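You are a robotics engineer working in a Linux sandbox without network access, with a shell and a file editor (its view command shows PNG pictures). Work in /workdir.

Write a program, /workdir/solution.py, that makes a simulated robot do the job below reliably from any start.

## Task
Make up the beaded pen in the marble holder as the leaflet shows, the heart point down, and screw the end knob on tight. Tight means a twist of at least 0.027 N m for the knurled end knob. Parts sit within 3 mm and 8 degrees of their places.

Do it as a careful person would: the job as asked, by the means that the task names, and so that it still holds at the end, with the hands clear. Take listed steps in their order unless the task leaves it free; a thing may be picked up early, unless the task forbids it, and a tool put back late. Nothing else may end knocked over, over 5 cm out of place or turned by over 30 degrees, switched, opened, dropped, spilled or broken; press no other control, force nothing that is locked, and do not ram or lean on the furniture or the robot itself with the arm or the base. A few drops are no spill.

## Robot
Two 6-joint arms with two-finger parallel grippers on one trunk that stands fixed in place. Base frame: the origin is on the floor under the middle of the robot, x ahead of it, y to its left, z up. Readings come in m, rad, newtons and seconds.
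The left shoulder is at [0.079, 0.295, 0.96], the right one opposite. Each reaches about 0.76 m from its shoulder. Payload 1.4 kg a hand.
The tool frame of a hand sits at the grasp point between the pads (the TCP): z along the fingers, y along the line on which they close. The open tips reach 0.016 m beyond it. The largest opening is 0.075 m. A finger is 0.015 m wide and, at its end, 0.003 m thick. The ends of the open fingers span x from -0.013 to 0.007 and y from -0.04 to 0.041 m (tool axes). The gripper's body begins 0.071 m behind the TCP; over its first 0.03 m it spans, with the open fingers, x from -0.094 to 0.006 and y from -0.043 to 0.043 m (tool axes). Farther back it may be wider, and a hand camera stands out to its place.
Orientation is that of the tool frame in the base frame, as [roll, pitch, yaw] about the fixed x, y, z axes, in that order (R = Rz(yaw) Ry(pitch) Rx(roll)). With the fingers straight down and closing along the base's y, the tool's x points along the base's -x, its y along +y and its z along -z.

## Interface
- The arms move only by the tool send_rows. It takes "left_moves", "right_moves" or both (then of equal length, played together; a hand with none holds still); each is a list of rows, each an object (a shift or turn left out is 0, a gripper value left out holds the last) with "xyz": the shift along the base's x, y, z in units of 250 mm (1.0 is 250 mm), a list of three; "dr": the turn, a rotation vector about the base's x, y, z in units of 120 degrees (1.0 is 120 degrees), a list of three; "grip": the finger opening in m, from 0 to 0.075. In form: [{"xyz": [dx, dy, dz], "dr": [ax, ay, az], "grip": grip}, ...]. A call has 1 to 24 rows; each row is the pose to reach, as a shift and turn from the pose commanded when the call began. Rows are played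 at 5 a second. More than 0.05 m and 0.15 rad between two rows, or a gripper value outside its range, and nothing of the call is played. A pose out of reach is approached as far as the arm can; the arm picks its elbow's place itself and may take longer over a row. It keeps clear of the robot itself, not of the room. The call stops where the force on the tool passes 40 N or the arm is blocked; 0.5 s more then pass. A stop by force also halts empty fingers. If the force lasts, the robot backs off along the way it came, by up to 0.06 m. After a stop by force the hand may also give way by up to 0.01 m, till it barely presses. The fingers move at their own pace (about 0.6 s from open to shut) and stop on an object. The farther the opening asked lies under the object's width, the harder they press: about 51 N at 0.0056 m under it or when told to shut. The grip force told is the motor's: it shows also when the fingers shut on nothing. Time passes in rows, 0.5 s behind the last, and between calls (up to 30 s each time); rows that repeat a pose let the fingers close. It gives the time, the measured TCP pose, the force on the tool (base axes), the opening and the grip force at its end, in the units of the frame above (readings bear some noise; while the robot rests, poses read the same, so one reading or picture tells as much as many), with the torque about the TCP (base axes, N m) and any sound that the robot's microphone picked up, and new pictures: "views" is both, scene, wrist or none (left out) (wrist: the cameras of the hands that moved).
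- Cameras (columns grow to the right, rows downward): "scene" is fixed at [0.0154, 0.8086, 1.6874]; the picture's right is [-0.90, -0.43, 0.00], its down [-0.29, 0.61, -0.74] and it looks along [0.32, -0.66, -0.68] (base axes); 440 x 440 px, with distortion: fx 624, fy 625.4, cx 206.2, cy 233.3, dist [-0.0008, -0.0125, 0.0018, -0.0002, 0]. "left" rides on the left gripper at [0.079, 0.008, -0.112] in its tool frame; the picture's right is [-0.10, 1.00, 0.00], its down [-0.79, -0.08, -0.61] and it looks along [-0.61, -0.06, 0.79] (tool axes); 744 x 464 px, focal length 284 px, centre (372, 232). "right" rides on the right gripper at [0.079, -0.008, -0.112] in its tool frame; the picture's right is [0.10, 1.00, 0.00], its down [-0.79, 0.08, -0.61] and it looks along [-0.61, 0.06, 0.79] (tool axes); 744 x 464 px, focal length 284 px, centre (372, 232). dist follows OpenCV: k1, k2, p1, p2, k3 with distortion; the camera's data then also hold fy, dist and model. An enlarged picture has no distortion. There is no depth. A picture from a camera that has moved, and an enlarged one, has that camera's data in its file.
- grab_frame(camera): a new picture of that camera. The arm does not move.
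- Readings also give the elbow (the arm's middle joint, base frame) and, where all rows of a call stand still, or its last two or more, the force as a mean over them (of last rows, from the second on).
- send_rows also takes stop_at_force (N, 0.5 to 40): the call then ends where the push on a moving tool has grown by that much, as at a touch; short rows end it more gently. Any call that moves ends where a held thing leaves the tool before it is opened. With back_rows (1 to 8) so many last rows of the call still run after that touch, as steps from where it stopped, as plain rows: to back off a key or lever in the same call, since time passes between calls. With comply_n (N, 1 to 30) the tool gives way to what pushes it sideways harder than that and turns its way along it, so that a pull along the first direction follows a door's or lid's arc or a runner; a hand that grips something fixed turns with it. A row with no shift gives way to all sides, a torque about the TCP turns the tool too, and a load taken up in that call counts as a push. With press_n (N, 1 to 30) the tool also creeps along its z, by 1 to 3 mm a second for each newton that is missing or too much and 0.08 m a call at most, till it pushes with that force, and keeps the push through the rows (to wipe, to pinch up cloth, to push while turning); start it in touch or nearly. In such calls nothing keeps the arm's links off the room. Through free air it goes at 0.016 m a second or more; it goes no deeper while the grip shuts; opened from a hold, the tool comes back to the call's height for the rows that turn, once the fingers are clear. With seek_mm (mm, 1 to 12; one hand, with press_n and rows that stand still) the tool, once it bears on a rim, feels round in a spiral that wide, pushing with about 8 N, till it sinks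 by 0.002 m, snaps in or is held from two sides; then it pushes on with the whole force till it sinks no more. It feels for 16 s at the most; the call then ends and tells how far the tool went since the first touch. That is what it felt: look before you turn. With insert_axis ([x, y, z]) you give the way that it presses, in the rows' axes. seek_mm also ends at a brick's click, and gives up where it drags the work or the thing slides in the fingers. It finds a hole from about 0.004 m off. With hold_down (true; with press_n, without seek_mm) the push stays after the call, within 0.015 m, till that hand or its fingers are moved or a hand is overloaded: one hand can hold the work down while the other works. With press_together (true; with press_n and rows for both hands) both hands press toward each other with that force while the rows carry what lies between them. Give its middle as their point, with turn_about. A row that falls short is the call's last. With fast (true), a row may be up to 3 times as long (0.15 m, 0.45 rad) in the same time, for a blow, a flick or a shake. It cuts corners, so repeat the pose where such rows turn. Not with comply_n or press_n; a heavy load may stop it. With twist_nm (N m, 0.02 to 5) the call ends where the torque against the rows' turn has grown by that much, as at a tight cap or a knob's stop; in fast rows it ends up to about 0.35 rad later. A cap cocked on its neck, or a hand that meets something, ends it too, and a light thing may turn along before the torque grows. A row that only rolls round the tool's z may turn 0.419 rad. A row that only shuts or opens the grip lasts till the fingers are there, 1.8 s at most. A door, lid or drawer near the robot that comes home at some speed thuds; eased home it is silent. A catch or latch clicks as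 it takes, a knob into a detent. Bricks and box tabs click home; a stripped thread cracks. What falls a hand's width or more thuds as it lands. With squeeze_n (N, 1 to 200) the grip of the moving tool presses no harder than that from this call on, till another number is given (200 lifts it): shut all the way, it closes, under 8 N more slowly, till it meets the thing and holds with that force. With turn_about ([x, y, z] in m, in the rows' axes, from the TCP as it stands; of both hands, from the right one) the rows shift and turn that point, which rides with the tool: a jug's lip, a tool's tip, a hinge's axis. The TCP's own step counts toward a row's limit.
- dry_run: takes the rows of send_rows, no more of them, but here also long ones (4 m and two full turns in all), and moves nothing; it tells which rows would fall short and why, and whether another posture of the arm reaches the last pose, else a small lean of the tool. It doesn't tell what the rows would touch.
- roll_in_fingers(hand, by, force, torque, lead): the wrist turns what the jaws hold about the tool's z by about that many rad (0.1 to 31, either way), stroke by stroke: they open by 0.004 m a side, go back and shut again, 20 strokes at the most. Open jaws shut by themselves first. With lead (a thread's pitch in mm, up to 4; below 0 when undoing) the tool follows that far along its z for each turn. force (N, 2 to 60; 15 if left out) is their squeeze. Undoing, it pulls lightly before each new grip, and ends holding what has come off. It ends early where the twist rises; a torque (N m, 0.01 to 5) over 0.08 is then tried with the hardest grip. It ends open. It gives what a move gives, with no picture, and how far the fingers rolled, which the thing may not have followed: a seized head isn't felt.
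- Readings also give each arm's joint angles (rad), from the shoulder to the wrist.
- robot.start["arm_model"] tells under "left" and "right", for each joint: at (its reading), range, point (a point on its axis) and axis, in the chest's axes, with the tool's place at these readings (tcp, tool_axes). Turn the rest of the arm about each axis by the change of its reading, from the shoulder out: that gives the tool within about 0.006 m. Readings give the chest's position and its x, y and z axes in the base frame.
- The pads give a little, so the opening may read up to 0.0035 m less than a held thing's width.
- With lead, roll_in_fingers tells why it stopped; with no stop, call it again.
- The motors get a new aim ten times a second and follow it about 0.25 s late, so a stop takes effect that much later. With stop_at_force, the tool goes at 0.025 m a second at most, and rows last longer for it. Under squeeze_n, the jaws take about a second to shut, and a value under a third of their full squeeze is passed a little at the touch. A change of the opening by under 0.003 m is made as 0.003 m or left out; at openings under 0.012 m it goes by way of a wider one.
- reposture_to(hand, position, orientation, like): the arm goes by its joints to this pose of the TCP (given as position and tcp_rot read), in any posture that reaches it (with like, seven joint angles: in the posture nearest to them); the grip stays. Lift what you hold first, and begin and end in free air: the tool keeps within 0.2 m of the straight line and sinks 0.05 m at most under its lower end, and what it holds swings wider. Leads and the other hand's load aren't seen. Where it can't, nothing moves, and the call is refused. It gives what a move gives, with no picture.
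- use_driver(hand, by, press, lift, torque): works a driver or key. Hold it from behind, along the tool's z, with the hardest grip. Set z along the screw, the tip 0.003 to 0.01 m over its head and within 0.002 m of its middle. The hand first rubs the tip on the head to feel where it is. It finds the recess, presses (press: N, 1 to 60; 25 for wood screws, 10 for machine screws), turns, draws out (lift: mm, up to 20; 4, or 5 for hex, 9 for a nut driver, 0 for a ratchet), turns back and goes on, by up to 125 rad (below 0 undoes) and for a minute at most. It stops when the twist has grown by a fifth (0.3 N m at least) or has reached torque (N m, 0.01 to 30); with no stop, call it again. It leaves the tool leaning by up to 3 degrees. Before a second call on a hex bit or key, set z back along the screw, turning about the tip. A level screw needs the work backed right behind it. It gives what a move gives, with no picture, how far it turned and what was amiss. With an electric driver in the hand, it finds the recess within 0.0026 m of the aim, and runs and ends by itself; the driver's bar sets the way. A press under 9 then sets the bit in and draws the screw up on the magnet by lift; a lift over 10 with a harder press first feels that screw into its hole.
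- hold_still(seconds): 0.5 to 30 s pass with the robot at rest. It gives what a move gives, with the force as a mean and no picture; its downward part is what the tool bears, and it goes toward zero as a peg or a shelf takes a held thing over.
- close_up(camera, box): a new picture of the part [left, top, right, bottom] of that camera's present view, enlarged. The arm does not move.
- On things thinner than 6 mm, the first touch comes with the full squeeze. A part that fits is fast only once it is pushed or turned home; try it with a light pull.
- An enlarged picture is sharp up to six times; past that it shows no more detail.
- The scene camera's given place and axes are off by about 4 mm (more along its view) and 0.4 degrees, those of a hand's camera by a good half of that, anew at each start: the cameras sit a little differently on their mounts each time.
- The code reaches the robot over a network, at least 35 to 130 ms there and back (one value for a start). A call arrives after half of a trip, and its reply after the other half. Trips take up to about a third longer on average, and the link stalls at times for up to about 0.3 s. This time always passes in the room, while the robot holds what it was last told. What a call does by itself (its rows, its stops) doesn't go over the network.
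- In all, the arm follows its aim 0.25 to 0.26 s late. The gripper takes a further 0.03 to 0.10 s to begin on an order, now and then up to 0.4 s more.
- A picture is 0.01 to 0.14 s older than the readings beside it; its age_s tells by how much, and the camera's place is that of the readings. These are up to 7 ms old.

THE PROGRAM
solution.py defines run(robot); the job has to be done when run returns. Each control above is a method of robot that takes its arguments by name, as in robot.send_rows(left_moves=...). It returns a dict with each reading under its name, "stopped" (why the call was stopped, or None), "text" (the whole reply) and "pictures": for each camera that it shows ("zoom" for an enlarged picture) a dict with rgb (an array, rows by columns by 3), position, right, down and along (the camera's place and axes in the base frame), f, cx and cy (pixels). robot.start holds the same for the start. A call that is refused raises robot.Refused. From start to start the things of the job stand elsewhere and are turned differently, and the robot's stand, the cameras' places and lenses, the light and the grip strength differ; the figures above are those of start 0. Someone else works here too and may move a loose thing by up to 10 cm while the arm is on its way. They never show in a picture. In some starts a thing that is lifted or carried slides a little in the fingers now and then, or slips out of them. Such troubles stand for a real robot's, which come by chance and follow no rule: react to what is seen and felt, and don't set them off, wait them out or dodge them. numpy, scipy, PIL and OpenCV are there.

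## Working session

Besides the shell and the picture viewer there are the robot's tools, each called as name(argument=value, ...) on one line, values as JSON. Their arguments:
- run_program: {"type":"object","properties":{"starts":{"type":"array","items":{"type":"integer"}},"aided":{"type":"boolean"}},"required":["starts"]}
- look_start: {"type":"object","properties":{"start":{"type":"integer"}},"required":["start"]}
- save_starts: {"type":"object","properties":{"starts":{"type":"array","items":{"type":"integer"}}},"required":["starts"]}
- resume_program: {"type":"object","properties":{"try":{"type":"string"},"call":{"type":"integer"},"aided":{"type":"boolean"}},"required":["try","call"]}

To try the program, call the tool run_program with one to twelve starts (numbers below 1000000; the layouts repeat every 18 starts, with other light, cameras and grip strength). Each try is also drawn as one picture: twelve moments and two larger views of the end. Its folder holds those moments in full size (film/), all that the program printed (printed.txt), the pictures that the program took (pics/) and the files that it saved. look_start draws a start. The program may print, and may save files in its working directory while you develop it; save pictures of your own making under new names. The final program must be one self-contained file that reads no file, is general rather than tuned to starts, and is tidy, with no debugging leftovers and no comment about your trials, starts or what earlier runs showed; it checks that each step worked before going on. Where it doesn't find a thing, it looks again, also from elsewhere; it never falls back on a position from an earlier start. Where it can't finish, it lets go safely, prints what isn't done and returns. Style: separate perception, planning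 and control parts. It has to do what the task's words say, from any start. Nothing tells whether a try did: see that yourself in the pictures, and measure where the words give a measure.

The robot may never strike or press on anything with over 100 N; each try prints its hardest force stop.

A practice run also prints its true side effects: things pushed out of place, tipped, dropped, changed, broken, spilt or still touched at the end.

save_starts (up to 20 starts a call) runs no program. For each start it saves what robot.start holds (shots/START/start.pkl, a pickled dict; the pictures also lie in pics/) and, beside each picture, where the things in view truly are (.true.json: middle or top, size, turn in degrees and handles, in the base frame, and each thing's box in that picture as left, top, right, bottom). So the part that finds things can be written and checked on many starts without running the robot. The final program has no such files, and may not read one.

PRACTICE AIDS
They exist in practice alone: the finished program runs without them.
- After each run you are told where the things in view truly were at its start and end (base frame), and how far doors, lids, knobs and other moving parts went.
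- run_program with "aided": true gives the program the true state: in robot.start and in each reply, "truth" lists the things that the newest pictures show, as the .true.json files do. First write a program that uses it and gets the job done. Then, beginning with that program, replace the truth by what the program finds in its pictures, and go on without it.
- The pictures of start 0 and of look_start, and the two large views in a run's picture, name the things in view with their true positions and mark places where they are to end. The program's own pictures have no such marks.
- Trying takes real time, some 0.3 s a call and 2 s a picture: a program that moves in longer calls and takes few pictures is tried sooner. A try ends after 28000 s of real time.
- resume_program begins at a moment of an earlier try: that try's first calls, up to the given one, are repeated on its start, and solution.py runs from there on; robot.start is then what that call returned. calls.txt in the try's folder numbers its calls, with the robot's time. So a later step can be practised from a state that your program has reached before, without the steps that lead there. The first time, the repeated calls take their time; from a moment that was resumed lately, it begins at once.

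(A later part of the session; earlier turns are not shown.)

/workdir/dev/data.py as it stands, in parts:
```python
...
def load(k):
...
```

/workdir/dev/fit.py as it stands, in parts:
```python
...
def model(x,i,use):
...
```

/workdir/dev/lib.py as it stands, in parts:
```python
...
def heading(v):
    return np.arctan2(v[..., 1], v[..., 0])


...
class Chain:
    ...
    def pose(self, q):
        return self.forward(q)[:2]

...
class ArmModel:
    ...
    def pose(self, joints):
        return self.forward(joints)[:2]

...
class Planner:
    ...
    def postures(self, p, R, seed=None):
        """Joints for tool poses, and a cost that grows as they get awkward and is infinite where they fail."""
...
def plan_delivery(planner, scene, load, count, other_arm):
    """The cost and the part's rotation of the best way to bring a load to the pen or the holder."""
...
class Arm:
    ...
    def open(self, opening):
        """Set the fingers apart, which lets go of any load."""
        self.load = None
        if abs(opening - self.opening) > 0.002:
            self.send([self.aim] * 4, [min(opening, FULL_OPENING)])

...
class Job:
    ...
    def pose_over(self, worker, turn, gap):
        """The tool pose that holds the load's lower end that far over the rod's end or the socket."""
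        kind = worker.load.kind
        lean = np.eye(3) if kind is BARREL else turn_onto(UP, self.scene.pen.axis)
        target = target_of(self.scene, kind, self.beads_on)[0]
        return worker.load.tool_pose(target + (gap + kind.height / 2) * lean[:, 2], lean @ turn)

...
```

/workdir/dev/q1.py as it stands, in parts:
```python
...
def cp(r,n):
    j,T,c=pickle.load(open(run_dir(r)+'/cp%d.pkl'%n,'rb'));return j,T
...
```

run_program(starts=[54,55,56,57,58,59,60,61,62,63,64,66], aided=true)

```text
start 54: the program ran to its end; ended at 1547 s after 708 calls; force stops 0; side effects: none; picture: runs/041_start54/film.png
truly, at the start (base frame, m): marble pen holder middle [0.407, 0.258, 0.762], turned -4.0 degrees; pen barrel middle [0.511, 0.178, 0.761], turned 104.0 degrees; purple bead middle [0.482, -0.14, 0.757], turned 15.0 degrees; gold spacer middle [0.397, -0.054, 0.744], turned -7.0 degrees; heart bead middle [0.437, 0.041, 0.75], turned -147.0 degrees; gold spacer middle [0.579, 0.079, 0.744], turned -62.0 degrees; green bead middle [0.388, -0.091, 0.747], turned -125.0 degrees; knurled end knob middle [0.427, 0.181, 0.748], turned -3.0 degrees; bead board middle [0.479, -0.089, 0.748], turned -89.0 degrees; pen rest middle [0.504, 0.207, 0.75], turned -76.0 degrees; washi dispenser middle [0.488, -0.27, 0.78], turned -90.0 degrees; leaflet middle [0.698, 0.035, 0.883], turned -90.0 degrees
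truly, at the end (base frame, m): marble pen holder middle [0.407, 0.258, 0.762], turned -4.0 degrees; pen barrel middle [0.407, 0.258, 0.827], turned -9.0 degrees; purple bead middle [0.407, 0.258, 0.843], turned 57.0 degrees; gold spacer middle [0.407, 0.258, 0.882], turned 52.0 degrees; heart bead middle [0.407, 0.258, 0.868], turned 164.0 degrees; gold spacer middle [0.407, 0.258, 0.854], turned -61.0 degrees; green bead middle [0.407, 0.258, 0.893], turned -94.0 degrees; knurled end knob middle [0.407, 0.258, 0.91], turned 42.0 degrees; purple washi roll middle [0.454, -0.572, 0.767], turned 0.0 degrees; washi dispenser middle [0.488, -0.27, 0.78], turned -90.0 degrees; roll rest middle [0.455, -0.6, 0.745], turned -90.0 degrees; green washi roll middle [0.454, -0.627, 0.767], turned 0.0 degrees; pen rest middle [0.504, 0.206, 0.75], turned -77.0 degrees; pink washi roll middle [0.544, -0.573, 0.767], turned 0.0 degrees
Setback: the purple bead is not where it lay
The pen is made up and its knob is tight.

start 55: the program ran to its end; ended at 1612 s after 755 calls; force stops 0; side effects: none; picture: runs/041_start55/film.png
truly, at the start (base frame, m): marble pen holder middle [0.517, 0.097, 0.762], turned 15.0 degrees; pen barrel middle [0.489, 0.246, 0.761], turned 102.0 degrees; purple bead middle [0.566, -0.082, 0.747], turned -27.0 degrees; gold spacer middle [0.376, -0.008, 0.744], turned 122.0 degrees; heart bead middle [0.391, 0.266, 0.75], turned -131.0 degrees; gold spacer middle [0.581, -0.122, 0.744], turned -163.0 degrees; green bead middle [0.415, 0.162, 0.747], turned 51.0 degrees; knurled end knob middle [0.596, 0.056, 0.748], turned 157.0 degrees; pen rest middle [0.483, 0.275, 0.75], turned -78.0 degrees; green washi roll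 middle [0.454, -0.578, 0.767], turned 0.0 degrees; roll rest middle [0.455, -0.55, 0.745], turned -90.0 degrees; pink washi roll middle [0.544, -0.523, 0.767], turned 0.0 degrees; washi dispenser middle [0.487, -0.22, 0.78], turned -90.0 degrees; roll rest middle [0.545, -0.55, 0.745], turned -90.0 degrees; bead board middle [0.485, -0.06, 0.748], turned -90.0 degrees; wooden spindle middle [0.499, -0.669, 0.76], turned 0.0 degrees
truly, at the end (base frame, m): marble pen holder middle [0.517, 0.097, 0.762], turned 15.0 degrees; pen barrel middle [0.517, 0.097, 0.827], turned -51.0 degrees; purple bead middle [0.517, 0.097, 0.843], turned 3.0 degrees; gold spacer middle [0.517, 0.097, 0.882], turned 126.0 degrees; heart bead middle [0.517, 0.096, 0.868], turned 148.0 degrees; gold spacer middle [0.516, 0.096, 0.854], turned -85.0 degrees; green bead middle [0.517, 0.096, 0.893], turned 34.0 degrees; knurled end knob middle [0.517, 0.097, 0.91], turned 130.0 degrees; purple washi roll middle [0.454, -0.523, 0.767], turned 0.0 degrees; green washi roll middle [0.454, -0.578, 0.767], turned 0.0 degrees; roll rest middle [0.455, -0.55, 0.745], turned -90.0 degrees; pen rest middle [0.483, 0.275, 0.75], turned -78.0 degrees; washi dispenser middle [0.487, -0.22, 0.78], turned -90.0 degrees; pink washi roll middle [0.544, -0.523, 0.767], turned 0.0 degrees; roll rest middle [0.545, -0.55, 0.745], turned -90.0 degrees; wooden spindle middle [0.499, -0.669, 0.76], turned 0.0 degrees
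Setback: the end knob is not where it lay
Setback: it does not show whether the knob holds
The pen is made up and its knob is tight.

start 56: the program ran to its end; ended at 1109 s after 558 calls; force stops 5, the hardest at 40 N; side effects: none; picture: runs/041_start56/film.png
truly, at the start (base frame, m): marble pen holder middle [0.602, 0.073, 0.762], turned 9.0 degrees; pen barrel middle [0.571, 0.233, 0.761], turned 120.0 degrees; purple bead middle [0.444, -0.11, 0.747], turned -104.0 degrees; gold spacer middle [0.65, 0.193, 0.744], turned -88.0 degrees; heart bead middle [0.437, 0.06, 0.75], turned 12.0 degrees; gold spacer middle [0.529, -0.005, 0.744], turned 156.0 degrees; green bead middle [0.521, 0.045, 0.747], turned -62.0 degrees; knurled end knob middle [0.488, 0.111, 0.748], turned 98.0 degrees; bead board middle [0.535, -0.11, 0.748], turned -90.0 degrees; washi dispenser middle [0.538, -0.27, 0.78], turned -90.0 degrees; pen rest middle [0.556, 0.258, 0.75], turned -60.0 degrees
truly, at the end (base frame, m): marble pen holder middle [0.602, 0.073, 0.762], turned 9.0 degrees; pen barrel middle [0.604, 0.072, 0.827], turned -51.0 degrees; purple bead middle [0.604, 0.072, 0.843], turned -2.0 degrees; gold spacer middle [0.605, 0.071, 0.854], turned -92.0 degrees; heart bead middle [0.605, 0.071, 0.868], turned -20.0 degrees; gold spacer middle [0.605, 0.07, 0.882], turned -164.0 degrees; green bead middle [0.606, 0.07, 0.893], turned -43.0 degrees; knurled end knob middle [0.427, 0.043, 0.748], turned 90.0 degrees; purple washi roll middle [0.504, -0.572, 0.767], turned 0.0 degrees; washi dispenser middle [0.538, -0.27, 0.78], turned -90.0 degrees; roll rest middle [0.505, -0.6, 0.745], turned -90.0 degrees; green washi roll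 middle [0.504, -0.627, 0.767], turned 0.0 degrees; pen rest middle [0.556, 0.258, 0.75], turned -60.0 degrees
Setback: the purple bead is not where it lay
Setback: the end knob cannot be lined up
Setback: the left arm did not get through: stopped in row 3 (left hand): the force on the tool passed its limit at 40 N (the readings are from after the stop); the commanded pose is now the measured one
Setback: the left arm did not get through: stopped in row 7 (left hand): the force on the tool passed its limit at 40 N (the readings are from after the stop); the commanded pose is now the measured one
Setback: the left arm did not get through: stopped in row 8 (left hand): the force on the tool passed its limit at 40 N (the readings are from after the stop); the commanded pose is now the measured one
Setback: the left arm did not get through: stopped in row 8 (left hand): the force on the tool passed its limit at 40 N (the readings are from after the stop); the commanded pose is now the measured one
Setback: the left arm did not get through: stopped in row 4 (left hand): the force on the tool passed its limit at 40 N (the readings are from after the stop); the commanded pose is now the measured one
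Not done: the end knob is not in place; the knob is not tight

start 57: the program ran to its end; ended at 1399 s after 612 calls; force stops 0; side effects: none; picture: runs/041_start57/film.png
truly, at the start (base frame, m): marble pen holder middle [0.486, 0.095, 0.762], turned 9.0 degrees; pen barrel middle [0.421, 0.284, 0.761], turned 95.0 degrees; purple bead middle [0.57, -0.102, 0.747], turned 118.0 degrees; gold spacer middle [0.469, 0.174, 0.744], turned -113.0 degrees; heart bead middle [0.574, 0.023, 0.75], turned 65.0 degrees; gold spacer middle [0.398, 0.009, 0.744], turned 2.0 degrees; green bead middle [0.365, 0.039, 0.747], turned -165.0 degrees; knurled end knob middle [0.497, 0.216, 0.748], turned 128.0 degrees; pen rest middle [0.419, 0.313, 0.75], turned -85.0 degrees; washi dispenser middle [0.487, -0.22, 0.78], turned -90.0 degrees; bead board middle [0.485, -0.06, 0.748], turned -90.0 degrees; leaflet middle [0.704, 0.09, 0.883], turned -90.0 degrees
truly, at the end (base frame, m): marble pen holder middle [0.486, 0.095, 0.762], turned 9.0 degrees; pen barrel middle [0.486, 0.095, 0.827], turned -57.0 degrees; purple bead middle [0.486, 0.095, 0.843], turned 165.0 degrees; gold spacer middle [0.486, 0.096, 0.854], turned -150.0 degrees; heart bead middle [0.486, 0.095, 0.868], turned 30.0 degrees; gold spacer middle [0.486, 0.095, 0.882], turned 7.0 degrees; green bead middle [0.486, 0.095, 0.893], turned -153.0 degrees; knurled end knob middle [0.486, 0.095, 0.91], turned 124.0 degrees; pen rest middle [0.419, 0.313, 0.75], turned -85.0 degrees; purple washi roll middle [0.454, -0.523, 0.767], turned 0.0 degrees; green washi roll middle [0.454, -0.578, 0.767], turned 0.0 degrees; roll rest middle [0.455, -0.55, 0.745], turned -90.0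 degrees; washi dispenser middle [0.487, -0.22, 0.78], turned -90.0 degrees; pink washi roll middle [0.544, -0.523, 0.767], turned 0.0 degrees; roll rest middle [0.545, -0.55, 0.745], turned -90.0 degrees; wooden spindle middle [0.499, -0.669, 0.76], turned 0.0 degrees
The pen is made up and its knob is tight.

start 58: the program ran to its end; ended at 1414 s after 617 calls; force stops 0; side effects: none; picture: runs/041_start58/film.png
truly, at the start (base frame, m): marble pen holder middle [0.41, 0.158, 0.762], turned -180.0 degrees; pen barrel middle [0.56, 0.12, 0.761], turned 82.0 degrees; purple bead middle [0.461, -0.018, 0.747], turned -145.0 degrees; gold spacer middle [0.457, -0.122, 0.754], turned 150.0 degrees; heart bead middle [0.386, -0.187, 0.75], turned 38.0 degrees; gold spacer middle [0.566, -0.204, 0.744], turned 33.0 degrees; green bead middle [0.504, 0.004, 0.747], turned -23.0 degrees; knurled end knob middle [0.551, 0.003, 0.748], turned -42.0 degrees; bead board middle [0.483, -0.137, 0.748], turned -90.0 degrees; washi dispenser middle [0.487, -0.32, 0.78], turned -90.0 degrees; pen rest middle [0.564, 0.149, 0.75], turned -98.0 degrees; leaflet middle [0.685, 0.027, 0.883], turned -91.0 degrees
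truly, at the end (base frame, m): marble pen holder middle [0.41, 0.158, 0.762], turned -180.0 degrees; pen barrel middle [0.41, 0.158, 0.827], turned -6.0 degrees; purple bead middle [0.41, 0.158, 0.843], turned -148.0 degrees; gold spacer middle [0.41, 0.158, 0.854], turned -170.0 degrees; heart bead middle [0.41, 0.158, 0.868], turned 42.0 degrees; gold spacer middle [0.41, 0.158, 0.882], turned 105.0 degrees; green bead middle [0.41, 0.158, 0.893], turned -24.0 degrees; knurled end knob middle [0.41, 0.159, 0.91], turned -28.0 degrees; washi dispenser middle [0.487, -0.32, 0.78], turned -90.0 degrees; purple washi roll middle [0.454, -0.623, 0.767], turned 0.0 degrees; roll rest middle [0.455, -0.65, 0.745], turned -90.0 degrees; green washi roll middle [0.454, -0.678, 0.767], turned 0.0 degrees; bead board middle [0.483, -0.137, 0.748], turned -90.0 degrees; pink washi roll middle [0.544, -0.623, 0.767], turned 0.0 degrees
The pen is made up and its knob is tight.

start 59: the program ran to its end; ended at 1595 s after 736 calls; force stops 0; side effects: none; picture: runs/041_start59/film.png
truly, at the start (base frame, m): marble pen holder middle [0.56, 0.133, 0.762], turned -148.0 degrees; pen barrel middle [0.542, 0.291, 0.761], turned 109.0 degrees; purple bead middle [0.454, 0.002, 0.747], turned -22.0 degrees; gold spacer middle [0.438, 0.06, 0.744], turned 157.0 degrees; heart bead middle [0.61, 0.27, 0.75], turned 80.0 degrees; gold spacer middle [0.458, 0.245, 0.744], turned 17.0 degrees; green bead middle [0.636, 0.032, 0.747], turned -23.0 degrees; knurled end knob middle [0.459, 0.135, 0.748], turned 33.0 degrees; pen rest middle [0.532, 0.319, 0.75], turned -71.0 degrees; bead board middle [0.535, -0.01, 0.748], turned -90.0 degrees; washi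 dispenser middle [0.537, -0.17, 0.78], turned -90.0 degrees
truly, at the end (base frame, m): marble pen holder middle [0.559, 0.132, 0.762], turned -149.0 degrees; pen barrel middle [0.559, 0.132, 0.827], turned -32.0 degrees; purple bead middle [0.559, 0.132, 0.843], turned -19.0 degrees; gold spacer middle [0.558, 0.131, 0.854], turned -172.0 degrees; heart bead middle [0.558, 0.131, 0.868], turned 60.0 degrees; gold spacer middle [0.558, 0.131, 0.882], turned -8.0 degrees; green bead middle [0.558, 0.131, 0.893], turned -71.0 degrees; knurled end knob middle [0.558, 0.131, 0.91], turned 70.0 degrees; purple washi roll middle [0.504, -0.473, 0.767], turned 0.0 degrees; green washi roll middle [0.504, -0.528, 0.767], turned 0.0 degrees; roll rest middle [0.505, -0.5, 0.745], turned -90.0 degrees; pen rest middle [0.532, 0.319, 0.75], turned -70.0 degrees; pink washi roll middle [0.594, -0.473, 0.767], turned 0.0 degrees
Setback: the gold spacer is not where it lay
The pen is made up and its knob is tight.

start 60: the program ran to its end; ended at 1440 s after 633 calls; force stops 0; side effects: none; picture: runs/041_start60/film.png
truly, at the start (base frame, m): marble pen holder middle [0.503, 0.097, 0.762], turned 177.0 degrees; pen barrel middle [0.503, 0.236, 0.761], turned 70.0 degrees; purple bead middle [0.439, -0.073, 0.757], turned 126.0 degrees; gold spacer middle [0.453, -0.016, 0.754], turned -155.0 degrees; heart bead middle [0.419, 0.327, 0.75], turned -40.0 degrees; gold spacer middle [0.544, -0.021, 0.744], turned 28.0 degrees; green bead middle [0.386, 0.084, 0.747], turned 104.0 degrees; knurled end knob middle [0.414, 0.037, 0.748], turned -47.0 degrees; purple washi roll middle [0.454, -0.523, 0.767], turned 0.0 degrees; green washi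 roll middle [0.454, -0.578, 0.767], turned 0.0 degrees; roll rest middle [0.455, -0.55, 0.745], turned -90.0 degrees; pen rest middle [0.513, 0.264, 0.75], turned -110.0 degrees; pink washi roll middle [0.544, -0.523, 0.767], turned 0.0 degrees; washi dispenser middle [0.487, -0.22, 0.78], turned -90.0 degrees; roll rest middle [0.545, -0.55, 0.745], turned -90.0 degrees; wooden spindle middle [0.499, -0.669, 0.76], turned 0.0 degrees
truly, at the end (base frame, m): marble pen holder middle [0.503, 0.097, 0.762], turned 176.0 degrees; pen barrel middle [0.503, 0.097, 0.827], turned -71.0 degrees; purple bead middle [0.503, 0.097, 0.843], turned 108.0 degrees; gold spacer middle [0.503, 0.097, 0.854], turned -147.0 degrees; heart bead middle [0.503, 0.097, 0.868], turned -33.0 degrees; gold spacer middle [0.503, 0.097, 0.882], turned 35.0 degrees; green bead middle [0.503, 0.097, 0.893], turned 106.0 degrees; knurled end knob middle [0.503, 0.097, 0.91], turned -34.0 degrees; purple washi roll middle [0.454, -0.523, 0.767], turned 0.0 degrees; green washi roll middle [0.454, -0.578, 0.767], turned 0.0 degrees; roll rest middle [0.455, -0.55, 0.745], turned -90.0 degrees; washi dispenser middle [0.487, -0.22, 0.78], turned -90.0 degrees; pen rest middle [0.513, 0.264, 0.75], turned -110.0 degrees; pink washi roll middle [0.544, -0.523, 0.767], turned 0.0 degrees; roll rest middle [0.545, -0.55, 0.745], turned -90.0 degrees; wooden spindle middle [0.499, -0.669, 0.76], turned 0.0 degrees
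The pen is made up and its knob is tight.

start 61: the program ran to its end; ended at 1814 s after 805 calls; force stops 0; side effects: none; picture: runs/041_start61/film.png
truly, at the start (base frame, m): marble pen holder middle [0.546, -0.025, 0.762], turned -69.0 degrees; pen barrel middle [0.537, 0.163, 0.761], turned 125.0 degrees; purple bead middle [0.425, -0.029, 0.747], turned 131.0 degrees; gold spacer middle [0.424, 0.044, 0.744], turned 38.0 degrees; heart bead middle [0.366, -0.129, 0.75], turned 56.0 degrees; gold spacer middle [0.48, 0.062, 0.744], turned 120.0 degrees; green bead middle [0.568, -0.18, 0.747], turned 85.0 degrees; knurled end knob middle [0.515, -0.156, 0.747], turned -78.0 degrees; bead board middle [0.457, -0.169, 0.748], turned -80.0 degrees; washi dispenser middle [0.487, -0.32, 0.78], turned -90.0 degrees; pen rest middle [0.521, 0.187, 0.75], turned -55.0 degrees
truly, at the end (base frame, m): marble pen holder middle [0.546, -0.025, 0.762], turned -70.0 degrees; pen barrel middle [0.546, -0.024, 0.827], turned -73.0 degrees; purple bead middle [0.546, -0.023, 0.843], turned 132.0 degrees; gold spacer middle [0.546, -0.023, 0.882], turned 47.0 degrees; heart bead middle [0.546, -0.023, 0.868], turned 25.0 degrees; gold spacer middle [0.546, -0.024, 0.854], turned 119.0 degrees; green bead middle [0.546, -0.023, 0.893], turned 99.0 degrees; knurled end knob middle [0.547, -0.022, 0.91], turned -134.0 degrees; washi dispenser middle [0.487, -0.32, 0.78], turned -90.0 degrees; purple washi roll middle [0.454, -0.623, 0.767], turned 0.0 degrees; bead board middle [0.457, -0.169, 0.748], turned -80.0 degrees; roll rest middle [0.455, -0.65, 0.745], turned -90.0 degrees; green washi roll middle [0.454, -0.678, 0.767], turned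 0.0 degrees; pen rest middle [0.521, 0.187, 0.75], turned -55.0 degrees
Setback: the left arm did not get through: stopped in row 3 (left hand): the held thing left the tool; the commanded pose is now the measured one
Setback: the knob does not show over the beads
The pen is made up and its knob is tight.

start 62: the program ran to its end; ended at 1453 s after 664 calls; force stops 0; side effects: none; picture: runs/041_start62/film.png
truly, at the start (base frame, m): marble pen holder middle [0.521, 0.175, 0.762], turned 93.0 degrees; pen barrel middle [0.519, 0.352, 0.761], turned 94.0 degrees; purple bead middle [0.397, -0.06, 0.747], turned 52.0 degrees; gold spacer middle [0.405, -0.01, 0.744], turned 88.0 degrees; heart bead middle [0.398, 0.244, 0.75], turned -94.0 degrees; gold spacer middle [0.507, 0.082, 0.754], turned -28.0 degrees; green bead middle [0.407, 0.065, 0.747], turned 42.0 degrees; knurled end knob middle [0.402, 0.137, 0.748], turned -38.0 degrees; purple washi roll middle [0.454, -0.423, 0.767], turned 0.0 degrees; green washi roll middle [0.454, -0.478, 0.767], turned 0.0 degrees; roll rest middle [0.455, -0.45, 0.745], turned -90.0 degrees; pink washi roll middle [0.544, -0.423, 0.767], turned 0.0 degrees; pen rest middle [0.517, 0.381, 0.75], turned -86.0 degrees; bead board middle [0.499, 0.035, 0.748], turned -101.0 degrees; wooden spindle middle [0.499, -0.569, 0.76], turned 0.0 degrees; roll rest middle [0.545, -0.45, 0.745], turned -90.0 degrees
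truly, at the end (base frame, m): marble pen holder middle [0.521, 0.175, 0.762], turned 93.0 degrees; pen barrel middle [0.52, 0.174, 0.827], turned -30.0 degrees; purple bead middle [0.519, 0.174, 0.843], turned 87.0 degrees; gold spacer middle [0.519, 0.174, 0.882], turned 101.0 degrees; heart bead middle [0.52, 0.174, 0.868], turned -27.0 degrees; gold spacer middle [0.52, 0.174, 0.854], turned -27.0 degrees; green bead middle [0.519, 0.174, 0.893], turned 28.0 degrees; knurled end knob middle [0.519, 0.174, 0.91], turned -11.0 degrees; purple washi roll middle [0.454, -0.423, 0.767], turned 0.0 degrees; green washi roll middle [0.454, -0.478, 0.767], turned 0.0 degrees; roll rest middle [0.455, -0.45, 0.745], turned -90.0 degrees; pen rest middle [0.518, 0.381, 0.75], turned -85.0 degrees; pink washi roll middle [0.544, -0.423, 0.767], turned 0.0 degrees; wooden spindle middle [0.499, -0.569, 0.76], turned 0.0 degrees; roll rest middle [0.545, -0.45, 0.745], turned -90.0 degrees; spindle rest middle [0.5, -0.575, 0.745], turned -90.0 degrees
The pen is made up and its knob is tight.

start 63: the program ran to its end; ended at 1547 s after 700 calls; force stops 0; side effects: none; picture: runs/041_start63/film.png
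truly, at the start (base frame, m): marble pen holder middle [0.509, 0.066, 0.762], turned 141.0 degrees; pen barrel middle [0.339, 0.14, 0.761], turned 133.0 degrees; purple bead middle [0.573, 0.068, 0.747], turned -142.0 degrees; gold spacer middle [0.378, 0.031, 0.744], turned -130.0 degrees; heart bead middle [0.492, -0.085, 0.75], turned 64.0 degrees; gold spacer middle [0.389, 0.19, 0.744], turned -96.0 degrees; green bead middle [0.446, -0.004, 0.747], turned 1.0 degrees; knurled end knob middle [0.657, -0.009, 0.748], turned 171.0 degrees; pen rest middle [0.32, 0.161, 0.75], turned -47.0 degrees; leaflet middle [0.625, 0.23, 0.883], turned -45.0 degrees; bead board middle [0.598, -0.053, 0.748], turned -45.0 degrees
truly, at the end (base frame, m): marble pen holder middle [0.524, 0.125, 0.762], turned 136.0 degrees; pen barrel middle [0.524, 0.124, 0.827], turned -50.0 degrees; purple bead middle [0.523, 0.125, 0.843], turned -159.0 degrees; gold spacer middle [0.523, 0.124, 0.854], turned -125.0 degrees; heart bead middle [0.524, 0.124, 0.868], turned 24.0 degrees; gold spacer middle [0.524, 0.124, 0.882], turned -128.0 degrees; green bead middle [0.523, 0.125, 0.893], turned 4.0 degrees; knurled end knob middle [0.524, 0.124, 0.91], turned 173.0 degrees; pen rest middle [0.319, 0.161, 0.75], turned -47.0 degrees; leaflet middle [0.625, 0.23, 0.883], turned -45.0 degrees
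Setback: the holder's socket does not show
The pen is made up and its knob is tight.

start 64: the program ran to its end; ended at 1494 s after 684 calls; force stops 0; side effects: none; picture: runs/041_start64/film.png
truly, at the start (base frame, m): marble pen holder middle [0.32, 0.158, 0.762], turned -162.0 degrees; pen barrel middle [0.431, 0.23, 0.761], turned 113.0 degrees; purple bead middle [0.551, -0.088, 0.747], turned -9.0 degrees; gold spacer middle [0.337, -0.189, 0.744], turned 173.0 degrees; heart bead middle [0.529, -0.021, 0.75], turned -63.0 degrees; gold spacer middle [0.518, 0.125, 0.744], turned 61.0 degrees; green bead middle [0.429, 0.098, 0.747], turned 115.0 degrees; knurled end knob middle [0.517, -0.214, 0.748], turned 79.0 degrees; pen rest middle [0.419, 0.257, 0.75], turned -67.0 degrees; bead board middle [0.435, -0.11, 0.748], turned -90.0 degrees; washi dispenser middle [0.437, -0.27, 0.78], turned -90.0 degrees; leaflet middle [0.654, 0.04, 0.883], turned -90.0 degrees
truly, at the end (base frame, m): marble pen holder middle [0.32, 0.158, 0.762], turned -162.0 degrees; pen barrel middle [0.319, 0.159, 0.827], turned -106.0 degrees; purple bead middle [0.319, 0.159, 0.843], turned 33.0 degrees; gold spacer middle [0.319, 0.159, 0.854], turned -165.0 degrees; heart bead middle [0.319, 0.159, 0.868], turned -42.0 degrees; gold spacer middle [0.319, 0.159, 0.882], turned 27.0 degrees; green bead middle [0.319, 0.159, 0.893], turned 120.0 degrees; knurled end knob middle [0.319, 0.159, 0.91], turned 104.0 degrees; purple washi roll middle [0.404, -0.573, 0.767], turned 0.0 degrees; washi dispenser middle [0.437, -0.27, 0.78], turned -90.0 degrees; pen rest middle [0.419, 0.257, 0.75], turned -67.0 degrees; roll rest middle [0.405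, -0.6, 0.745], turned -90.0 degrees; green washi roll middle [0.404, -0.628, 0.767], turned 0.0 degrees; pink washi roll middle [0.494, -0.573, 0.767], turned 0.0 degrees; roll rest middle [0.495, -0.6, 0.745], turned -90.0 degrees; bead board middle [0.435, -0.11, 0.748], turned -90.0 degrees
The pen is made up and its knob is tight.

start 66: the program ran to its end; ended at 1762 s after 764 calls; force stops 0; side effects: none; picture: runs/041_start66/film.png
truly, at the start (base frame, m): marble pen holder middle [0.447, 0.194, 0.762], turned 103.0 degrees; pen barrel middle [0.565, 0.227, 0.761], turned 118.0 degrees; purple bead middle [0.631, 0.075, 0.747], turned 87.0 degrees; gold spacer middle [0.579, 0.054, 0.744], turned -99.0 degrees; heart bead middle [0.541, 0.029, 0.75], turned 155.0 degrees; gold spacer middle [0.452, -0.057, 0.744], turned -113.0 degrees; green bead middle [0.494, 0.038, 0.747], turned 72.0 degrees; knurled end knob middle [0.535, 0.104, 0.748], turned 32.0 degrees; pen rest middle [0.551, 0.253, 0.75], turned -62.0 degrees; bead board middle [0.535, -0.11, 0.748], turned -90.0 degrees; washi dispenser middle [0.538, -0.27, 0.78], turned -90.0 degrees
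truly, at the end (base frame, m): marble pen holder middle [0.447, 0.194, 0.762], turned 103.0 degrees; pen barrel middle [0.447, 0.193, 0.827], turned -81.0 degrees; purple bead middle [0.447, 0.193, 0.843], turned 61.0 degrees; gold spacer middle [0.446, 0.192, 0.882], turned -80.0 degrees; heart bead middle [0.446, 0.192, 0.868], turned 148.0 degrees; gold spacer middle [0.446, 0.193, 0.854], turned -94.0 degrees; green bead middle [0.446, 0.193, 0.893], turned 85.0 degrees; knurled end knob middle [0.445, 0.193, 0.91], turned 38.0 degrees; purple washi roll middle [0.504, -0.572, 0.767], turned 0.0 degrees; washi dispenser middle [0.538, -0.27, 0.78], turned -90.0 degrees; green washi roll middle [0.504, -0.627, 0.767], turned 0.0 degrees; roll rest middle [0.505, -0.6, 0.745], turned -90.0 degrees; pen rest middle [0.551, 0.253, 0.75], turned -62.0 degrees
Setback: there is no way to take the purple bead
Setback: the purple bead is not where it lay
The pen is made up and its knob is tight.
```

```bash
cd /workdir; awk -F'[][]' '{n=$2+0; if(n>=345) print}' runs/041_start56/log.txt | cut -c1-200 | grep -v "  pen \[" | head -150
```

```text
[346] identify [344, 346] end knob [522. -8. 733.] -> gold spacer [515.8 -6.4 737.7] ax[0. 0.] yaw0 T-off [-13.2 -1.4 -6.3] yaw 156 tilt 0 [0.98, 1]
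[346] PICK gold spacer l yaw -60 tilt 40 lean 0 hold 40 w14 o26 gz15.2 c0.33
[354]  relocate [344, 346, 354] [ 1.6 0.6 -1.3] gold spacer [517.4 -5.8 736.4] ax[-0. 0.] yaw0 T-off [-11.6 -0.8 -7.6] yaw 156 tilt 0 [0.97, 1, 1]
[361]  shut 9 13.3 at [513.7  0.8 749. ]
[362] picked opening 13.3
[362] ---- step 4 real 626s cpu 87s
[370]  load [369, 370] off [ 2.5 0.1 15.3] gold spacer [598.  70.3 930.4] ax[ 3.5 -1.7] yaw40 T-off [-5. -2.7 -9.6] yaw -164 tilt 4 F0.59 [0.82, 0.8] 2 [ 0.1 -4.6 -0.5]
[370]  => across, along [ 5.5 29.8]
[370]  watcher dist 283.2 elev 0.6 az diff 66.6 worker yaw -20.1
[375]  load [374, 375] off [ 2.1 0.1 15.8] gold spacer [602.4 68.2 906.6] ax[ 1.3 -0.6] yaw40 T-off [-5.6 -1.8 -9.4] yaw -164 tilt 3 F0.81 [0.68, 0.69] 9 [-1.1 -4.1 -0.4]
[375]  => across, along [1.7 6.3]
[375]  landing miss 1.5 wrist [ 6.4 -1. ]
[380]  load [379, 380] off [ 2.1 0.1 15.9] gold spacer [600.7 68.6 905.9] ax[ 1.1 -0.4] yaw40 T-off [-5.3 -1.4 -9.1] yaw -164 tilt 3 F0.82 [0.7, 0.69] 9 [-1.1 -3.6 -0.7]
[380]  => across, along [0.7 5.8]
[380]  landing miss 0.7 wrist [-1.  3.6]
[381]  dip 13.8 went 14.0 [ 0.9 28.1 -4.  5.4 0.7 0.9]
[385]  load [384, 385] off [ 2.7 0.2 14.9] gold spacer [597.8 69.4 892.1] ax[ 3.1 -1.3] yaw40 T-off [-6.2 -0.6 -8.9] yaw -164 tilt 5 F0.86 [0.78, 0.72] 9 [-0.5 -3.5 -0.5]
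[385]  => across, along [ 1.3 -8.1]
[390]  height gold spacer 54.3 expected 55.0 [0.77, 0.63]
[391] ---- step 5 real 663s cpu 92s
[399] identify [396, 399] green bead [512. 44. 738.] -> green bead [510.5 42.2 738.6] ax[0. 0.] yaw0 T-off [-10.5 -2.8 -8.4] yaw -62 tilt 0 [1, 1]
[399] PICK green bead l yaw -30 tilt 40 lean 0 hold 40 w16 o28 gz12 c0.17
[404]  relocate [396, 399, 404] [0.3 0.4 0.1] green bead [510.8 42.7 738.7] ax[-0. 0.] yaw0 T-off [-10.2 -2.3 -8.3] yaw -62 tilt 0 [1, 1, 1]
[412]  pinch 11.9 4.9 at [507.  44.8 749.4]
[413] picked opening 11.9
[413] ---- step 5 real 683s cpu 94s
[421]  load [420, 421] off [ 6.1 -0.1 8.7] green bead [597.7 71.6 934.3] ax[ 3.8 -1.5] yaw10 T-off [-4.3 -1.4 -8.7] yaw -42 tilt 3 F0.54 [0.83, 0.77] 2 [ 2. -3.  0.1]
[421]  => across, along [ 7.8 29.3]
[421]  watcher dist 282.1 elev 1.3 az diff 67.5 worker yaw -20.0
[426]  load [425, 426] off [ 6.5 -0.1 8.1] green bead [602.6 67. 913.7] ax[ 2.2 -0.8] yaw9 T-off [-5.4 -1. -7.3] yaw -42 tilt 1 F0.68 [0.86, 0.87] 2 [-0.5 -3.9 1.1]
[426]  => across, along [1.5 9.2]
[426]  landing miss 1.2 wrist [4.8 3.1]
[431]  load [430, 431] off [ 6.5 -0.  8. ] green bead [600.8 68.5 912.2] ax[ 2.5 -1.2] yaw10 T-off [-6.2 -1.5 -8.8] yaw -42 tilt 1 F0.68 [0.82, 0.87] 2 [-0.8 -3.9 -0. ]
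[431]  => across, along [0.7 7.8]
[431]  landing miss 1.0 wrist [-3.8 -2.5]
[436]  load [435, 436] off [ 6.5 -0.1 8. ] green bead [601.5 66.7 914.3] ax[ 2.3 -0.8] yaw10 T-off [-5.5 -1.3 -8.7] yaw -42 tilt 1 F0.68 [0.8, 0.83] 2 [-0.6 -3.3 -0.3]
[436]  => across, along [ 1.6 10.4]
[436]  landing miss 1.5 wrist [1. 8.3]
[441]  load [440, 441] off [ 6.5 -0.  8. ] green bead [599.9 68.6 911. ] ax[ 2.7 -1.3] yaw10 T-off [-6.1 -1.4 -9. ] yaw -42 tilt 2 F0.68 [0.83, 0.87] 2 [-1.1 -3.4 -0.4]
[441]  => across, along [1.3 7.1]
[441]  landing miss 1.5 wrist [-6.7 2. ]
[446]  load [445, 446] off [ 6.5 -0.  8. ] green bead [603.5 67.1 914. ] ax[ 1.8 -0.9] yaw10 T-off [-5.5 -0.9 -9. ] yaw -42 tilt 1 F0.68 [0.83, 0.87] 2 [-1.3 -3.5 0.1]
[446]  => across, along [2.7 9.9]
[446]  landing miss 2.4 wrist [10.5 -0.6]
[451]  load [450, 451] off [ 6.5 -0.  8. ] green bead [602.1 67.7 913.9] ax[ 2.2 -1.1] yaw10 T-off [-5.9 -1.3 -9.1] yaw -42 tilt 1 F0.69 [0.85, 0.87] 2 [-0.7 -3.4 0.1]
[451]  => across, along [1. 9.8]
[451]  landing miss 0.7 wrist [2.9 0.7]
[452]  dip 17.8 went 16.3 [-0.1 24.3 8.9 -2.  2.  1.1]
[456]  load [455, 456] off [ 6.5 -0.1 8. ] green bead [599.4 69.3 897.7] ax[ 3.8 -2. ] yaw10 T-off [-6.6 -0.7 -9.3] yaw -42 tilt 3 F0.70 [0.78, 0.87] 2 [-0.9 -3. -0.1]
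[456]  => across, along [ 1.1 -6.3]
[461]  height green bead 66.2 expected 66.0 [0.91, 0.94]
[462] ---- step 6 real 746s cpu 103s
[462] PICK end knob l yaw -29 tilt 40 lean 0 hold 40 w14 o26 gz12.2 c0.33
[469]  relocate [217, 220, 469] [ 0.8 -0.3 -1.8] end knob [476.7 109.9 739.8] ax[-0. -0.] yaw0 T-off [-11.3 -1.1 -8.2] yaw 98 tilt 0 [1, 1, 0.93]
[473]  shut 9 13.3 at [472.8 113.4 749.1]
[474] picked opening 13.3
[474] ---- step 6 real 766s cpu 105s
[482]  load [481, 482] off [2.9 0.2 8.7] end knob [601.7 67.4 933.8] ax[ 3.5 -1.4] yaw20 T-off [-4.3 -1.6 -8.2] yaw 117 tilt 4 F0.57 [1, 0.44] 9 [ 1.3 -4.7 0.4]
[482]  => across, along [ 3.2 27.7]
[482]  watcher dist 284.2 elev 1.2 az diff 55.6 worker yaw -10.0
[487]  load [486, 487] off [2.8 0.2 8.7] end knob [603.5 68.8 916. ] ax[ 2.2 -1.1] yaw20 T-off [-6.5 -1.2 -9. ] yaw 117 tilt 3 F0.72 [1, 0.67] 9 [-0.4 -3.8 -0.6]
[487]  => across, along [ 2.5 11.4]
[487]  landing miss 2.4 wrist [ 5.4 -11.9]
[492]  load [491, 492] off [2.8 0.2 8.3] end knob [602.2 67. 916.1] ax[-6.3 1.2] yaw19 T-off [-5.8 0. -8.9] yaw 116 tilt 3 F0.71 [0.97, 0.75] 9 [-0.2 -3.1 -1. ]
[492]  => across, along [ 2.2 11.5]
[492]  landing miss 2.0 wrist [6.5 6.7]
[492] SETBACK the end knob cannot be lined up
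[535] scene table 731.0 holder [594. 72. 775.] pen True walls 1 blocks 11 [('hea', 486, -294, 753), ('hea', 486, -266, 753)]
[540] ---- step 6 real 891s cpu 119s
[540] ---- step 6 real 891s cpu 119s
[544] SETBACK the left arm did not get through: stopped in row 3 (left hand): the force on the tool passed its limit at 40 N (the readings are from after the stop); the commanded pose is now the measu
[545] SETBACK the left arm did not get through: stopped in row 7 (left hand): the force on the tool passed its limit at 40 N (the readings are from after the stop); the commanded pose is now the measu
[546] SETBACK the left arm did not get through: stopped in row 8 (left hand): the force on the tool passed its limit at 40 N (the readings are from after the stop); the commanded pose is now the measu
[547] SETBACK the left arm did not get through: stopped in row 8 (left hand): the force on the tool passed its limit at 40 N (the readings are from after the stop); the commanded pose is now the measu
[548] SETBACK the left arm did not get through: stopped in row 4 (left hand): the force on the tool passed its limit at 40 N (the readings are from after the stop); the commanded pose is now the measu
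[548] PUT DOWN None
[558] END real 923s cpu 120s
```

View /workdir/runs/041_start56/film.png

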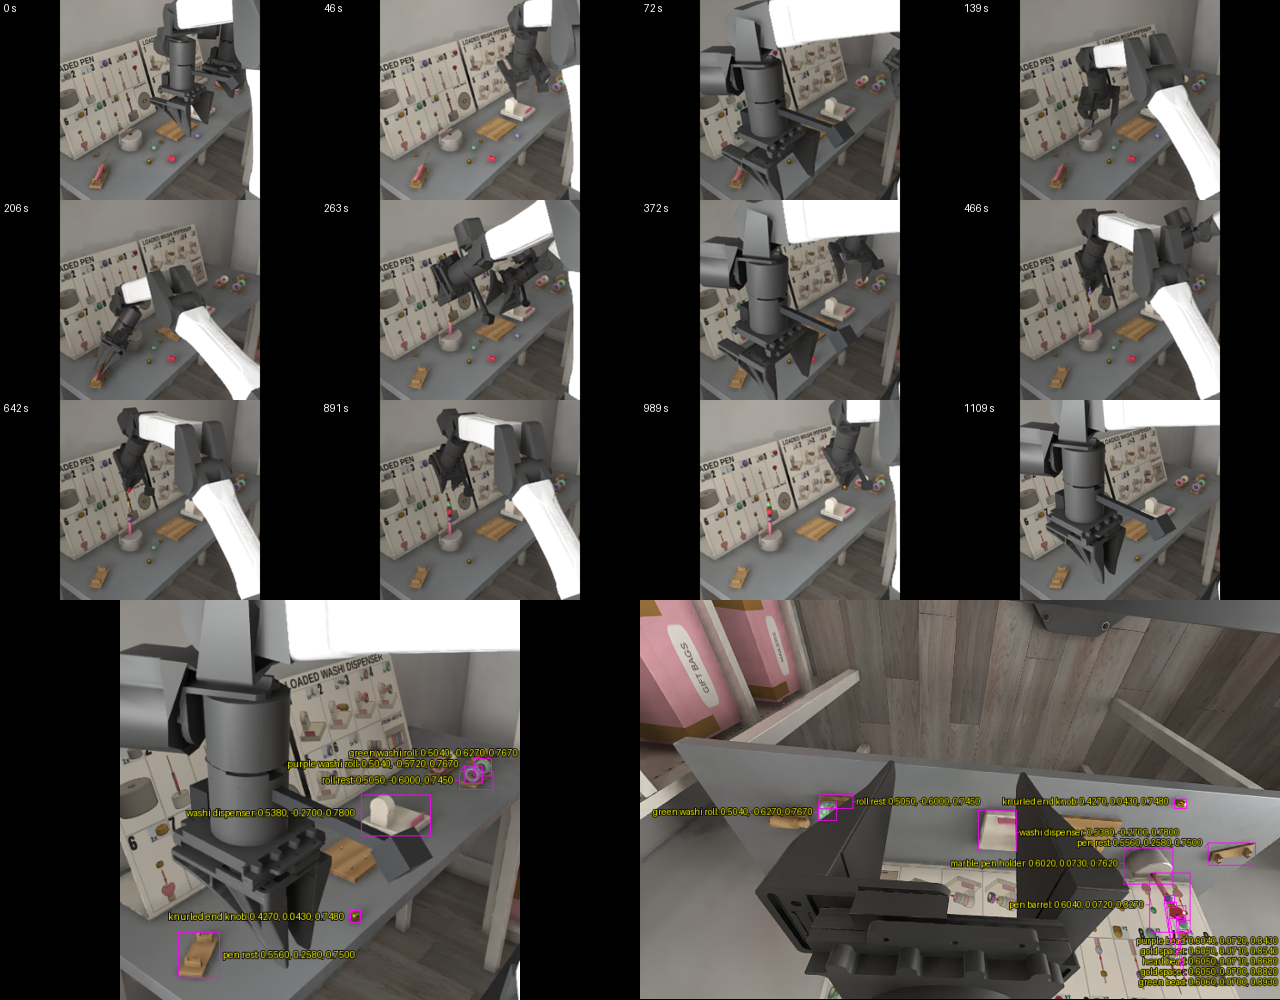

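```bash
cd /workdir/dev; export OMP_NUM_THREADS=1; cat > q3.py <<'E'
from q1 import *
S=pickle.load(open('/workdir/runs/041_start56/sends.pkl','rb'))
j,T=cp('41.56',540);A=j.crew.arms[0]
np.set_printoptions(precision=3,suppress=True)
print([np.round(x,2) for x in A.planner.shunned])
for s in S:
    if s[1]=='left' and (419<=s[0]<=432 or 474<=s[0]<=495 or s[0]>535):
        print(s[0],'from',s[2],'aim',s[6][-1],'mot',s[7],A.model.chain.pose(s[7])[0],len(s[6]))
s=j.scene
c,turn=plan_delivery(A.planner,s,A.load,5,A.partner.planner.parked_obstacle);print(c)
for g in(0.03,0.01,0):
    p,R=j.pose_over(A,turn,g);q,st=A.planner.postures(p,R);print(q,st,p,dg(heading(np.cross(R[:,1],UP))),A.planner.gap(q,s.walls,0.014))
print(mm(s.walls[0].middle),s.walls[0].normal,T['leaflet'])
E
python3 q3.py; sed -n 540,560p ../runs/041_start56/calls.txt
```

```text
[array([0.86, 0.86, 1.45, 0.11, 1.62, 0.07]), array([0.45, 0.82, 0.92, 0.66, 1.74, 0.21])]
422 from [0.417 0.824 0.831 0.752 1.621 0.057] aim [0.429 0.8   0.951 0.614 1.629 0.062] mot [0.426 0.813 0.944 0.618 1.623 0.059] [0.608 0.058 0.952] 8
427 from [0.426 0.813 0.944 0.618 1.623 0.059] aim [0.429 0.8   0.951 0.62  1.631 0.062] mot [0.427 0.812 0.949 0.624 1.631 0.062] [0.606 0.06  0.95 ] 8
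432 from [0.427 0.812 0.949 0.624 1.631 0.062] aim [0.429 0.8   0.951 0.614 1.623 0.062] mot [0.425 0.813 0.943 0.623 1.62  0.061] [0.607 0.059 0.952] 8
474 from [ 0.42   0.629  2.125 -0.424  1.515 -0.07 ] aim [ 0.42   0.496  2.113 -0.287  1.517 -0.071] mot [ 0.419  0.503  2.12  -0.29   1.514 -0.072] [0.481 0.105 0.811] 12
475 from [ 0.419  0.503  2.12  -0.29   1.514 -0.072] aim [0.461 0.594 1.069 0.757 1.759 0.226] mot [0.459 0.59  1.075 0.753 1.754 0.22 ] [0.556 0.078 1.008] 16
476 from [0.459 0.59  1.075 0.753 1.754 0.22 ] aim [0.446 0.854 0.78  0.786 1.75  0.217] mot [0.449 0.858 0.776 0.787 1.752 0.218] [0.604 0.061 0.969] 9
483 from [0.448 0.858 0.777 0.787 1.752 0.218] aim [0.445 0.812 0.925 0.649 1.758 0.213] mot [0.446 0.821 0.924 0.653 1.757 0.213] [0.606 0.063 0.952] 8
488 from [0.446 0.821 0.924 0.653 1.757 0.213] aim [0.445 0.812 0.925 0.658 1.739 0.213] mot [0.444 0.82  0.923 0.656 1.734 0.213] [0.605 0.06  0.951] 8
493 from [0.444 0.82  0.923 0.656 1.734 0.213] aim [0.445 0.829 0.828 0.744 1.739 0.213] mot [0.445 0.822 0.827 0.744 1.735 0.213] [0.604 0.06  0.975] 9
495 from [0.445 0.822 0.827 0.744 1.735 0.213] aim [-0.446 -0.169  1.856  1.348  1.576 -0.441] mot [-0.443 -0.166  1.851  1.344  1.581 -0.441] [0.245 0.41  1.009] 27
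549 from [0.446 1.162 0.494 1.251 1.719 0.236] aim [ 0.678  0.355  2.11  -0.126  1.67   0.116] mot [ 0.67   0.309  2.094 -0.113  1.662  0.114] [0.428 0.021 0.88 ] 16
550 from [ 0.67   0.309  2.094 -0.113  1.662  0.114] aim [ 0.68   0.488  2.164 -0.29   1.682  0.116] mot [ 0.676  0.42   2.182 -0.291  1.672  0.117] [0.421 0.026 0.828] 9
551 from [ 0.676  0.42   2.182 -0.291  1.672  0.117] aim [ 0.669  0.593  2.162 -0.39   1.683  0.117] mot [ 0.668  0.528  2.185 -0.387  1.678  0.117] [0.424 0.029 0.794] 10
552 from [ 0.668  0.528  2.185 -0.387  1.678  0.117] aim [ 0.669  0.605  2.152 -0.392  1.673  0.114] mot [ 0.666  0.543  2.176 -0.394  1.67   0.113] [0.426 0.027 0.791] 8
553 from [ 0.666  0.543  2.176 -0.394  1.67   0.113] aim [ 0.678  0.613  2.145 -0.383  1.673  0.121] mot [ 0.674  0.553  2.171 -0.387  1.67   0.12 ] [0.423 0.024 0.787] 8
554 from [ 0.674  0.553  2.171 -0.387  1.67   0.12 ] aim [ 0.668  0.614  2.141 -0.389  1.673  0.113] mot [ 0.666  0.555  2.158 -0.389  1.669  0.115] [0.429 0.024 0.79 ] 8
555 from [ 0.666  0.555  2.158 -0.389  1.669  0.115] aim [ 0.678  0.653  2.155 -0.43   1.673  0.113] mot [ 0.672  0.586  2.191 -0.435  1.665  0.115] [0.419 0.027 0.774] 14
556 from [ 0.672  0.586  2.191 -0.435  1.665  0.115] aim [ 0.678  0.653  2.155 -0.43   1.673  0.113] mot [ 0.673  0.586  2.191 -0.435  1.667  0.115] [0.419 0.027 0.774] 4
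557 from [ 0.673  0.586  2.191 -0.435  1.667  0.115] aim [ 0.678  0.488  2.155 -0.28   1.673  0.113] mot [ 0.674  0.431  2.168 -0.284  1.668  0.113] [0.422 0.025 0.826] 12
558 from [ 0.674  0.431  2.168 -0.284  1.668  0.113] aim [-0.444 -0.126  1.835  1.352  1.576 -0.442] mot [-0.454 -0.146  1.761  1.401  1.55  -0.446] [0.251 0.41  1.026] 24
1.0197086935531352
[0.444 1.041 0.385 1.094 1.723 0.23 ] inf [0.592 0.069 0.944] -10.0 0.04
[0.444 0.966 0.614 0.942 1.723 0.229] 0.5602897923048867 [0.592 0.069 0.924] -10.0 0.04
[0.444 0.949 0.684 0.887 1.723 0.229] 0.5677633048593562 [0.592 0.07  0.914] -10.0 0.04
[ 737.3 -117.1  903.9] [-0.933 -0.002  0.36 ] [{'name': 'leaflet', 'centre': [0.754, 0.04, 0.883], 'size': [0.42, 0.145, 0.287], 'yaw': -90.0, 'tilt': 0, 'foot_top_z': [0.74, 1.027]}]
540 1055.6 s close_up
541 1061.7 s send_rows
542 1064.4 s send_rows
543 1069.8 s send_rows
544 1071.1 s send_rows
545 1073.0 s send_rows
546 1075.4 s send_rows
547 1077.8 s send_rows
548 1079.4 s send_rows
549 1083.6 s send_rows
550 1085.9 s send_rows
551 1088.5 s send_rows
552 1090.7 s send_rows
553 1092.8 s send_rows
554 1095.0 s send_rows
555 1098.4 s send_rows
556 1100.0 s send_rows
557 1103.1 s send_rows
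558 1108.5 s send_rows
```

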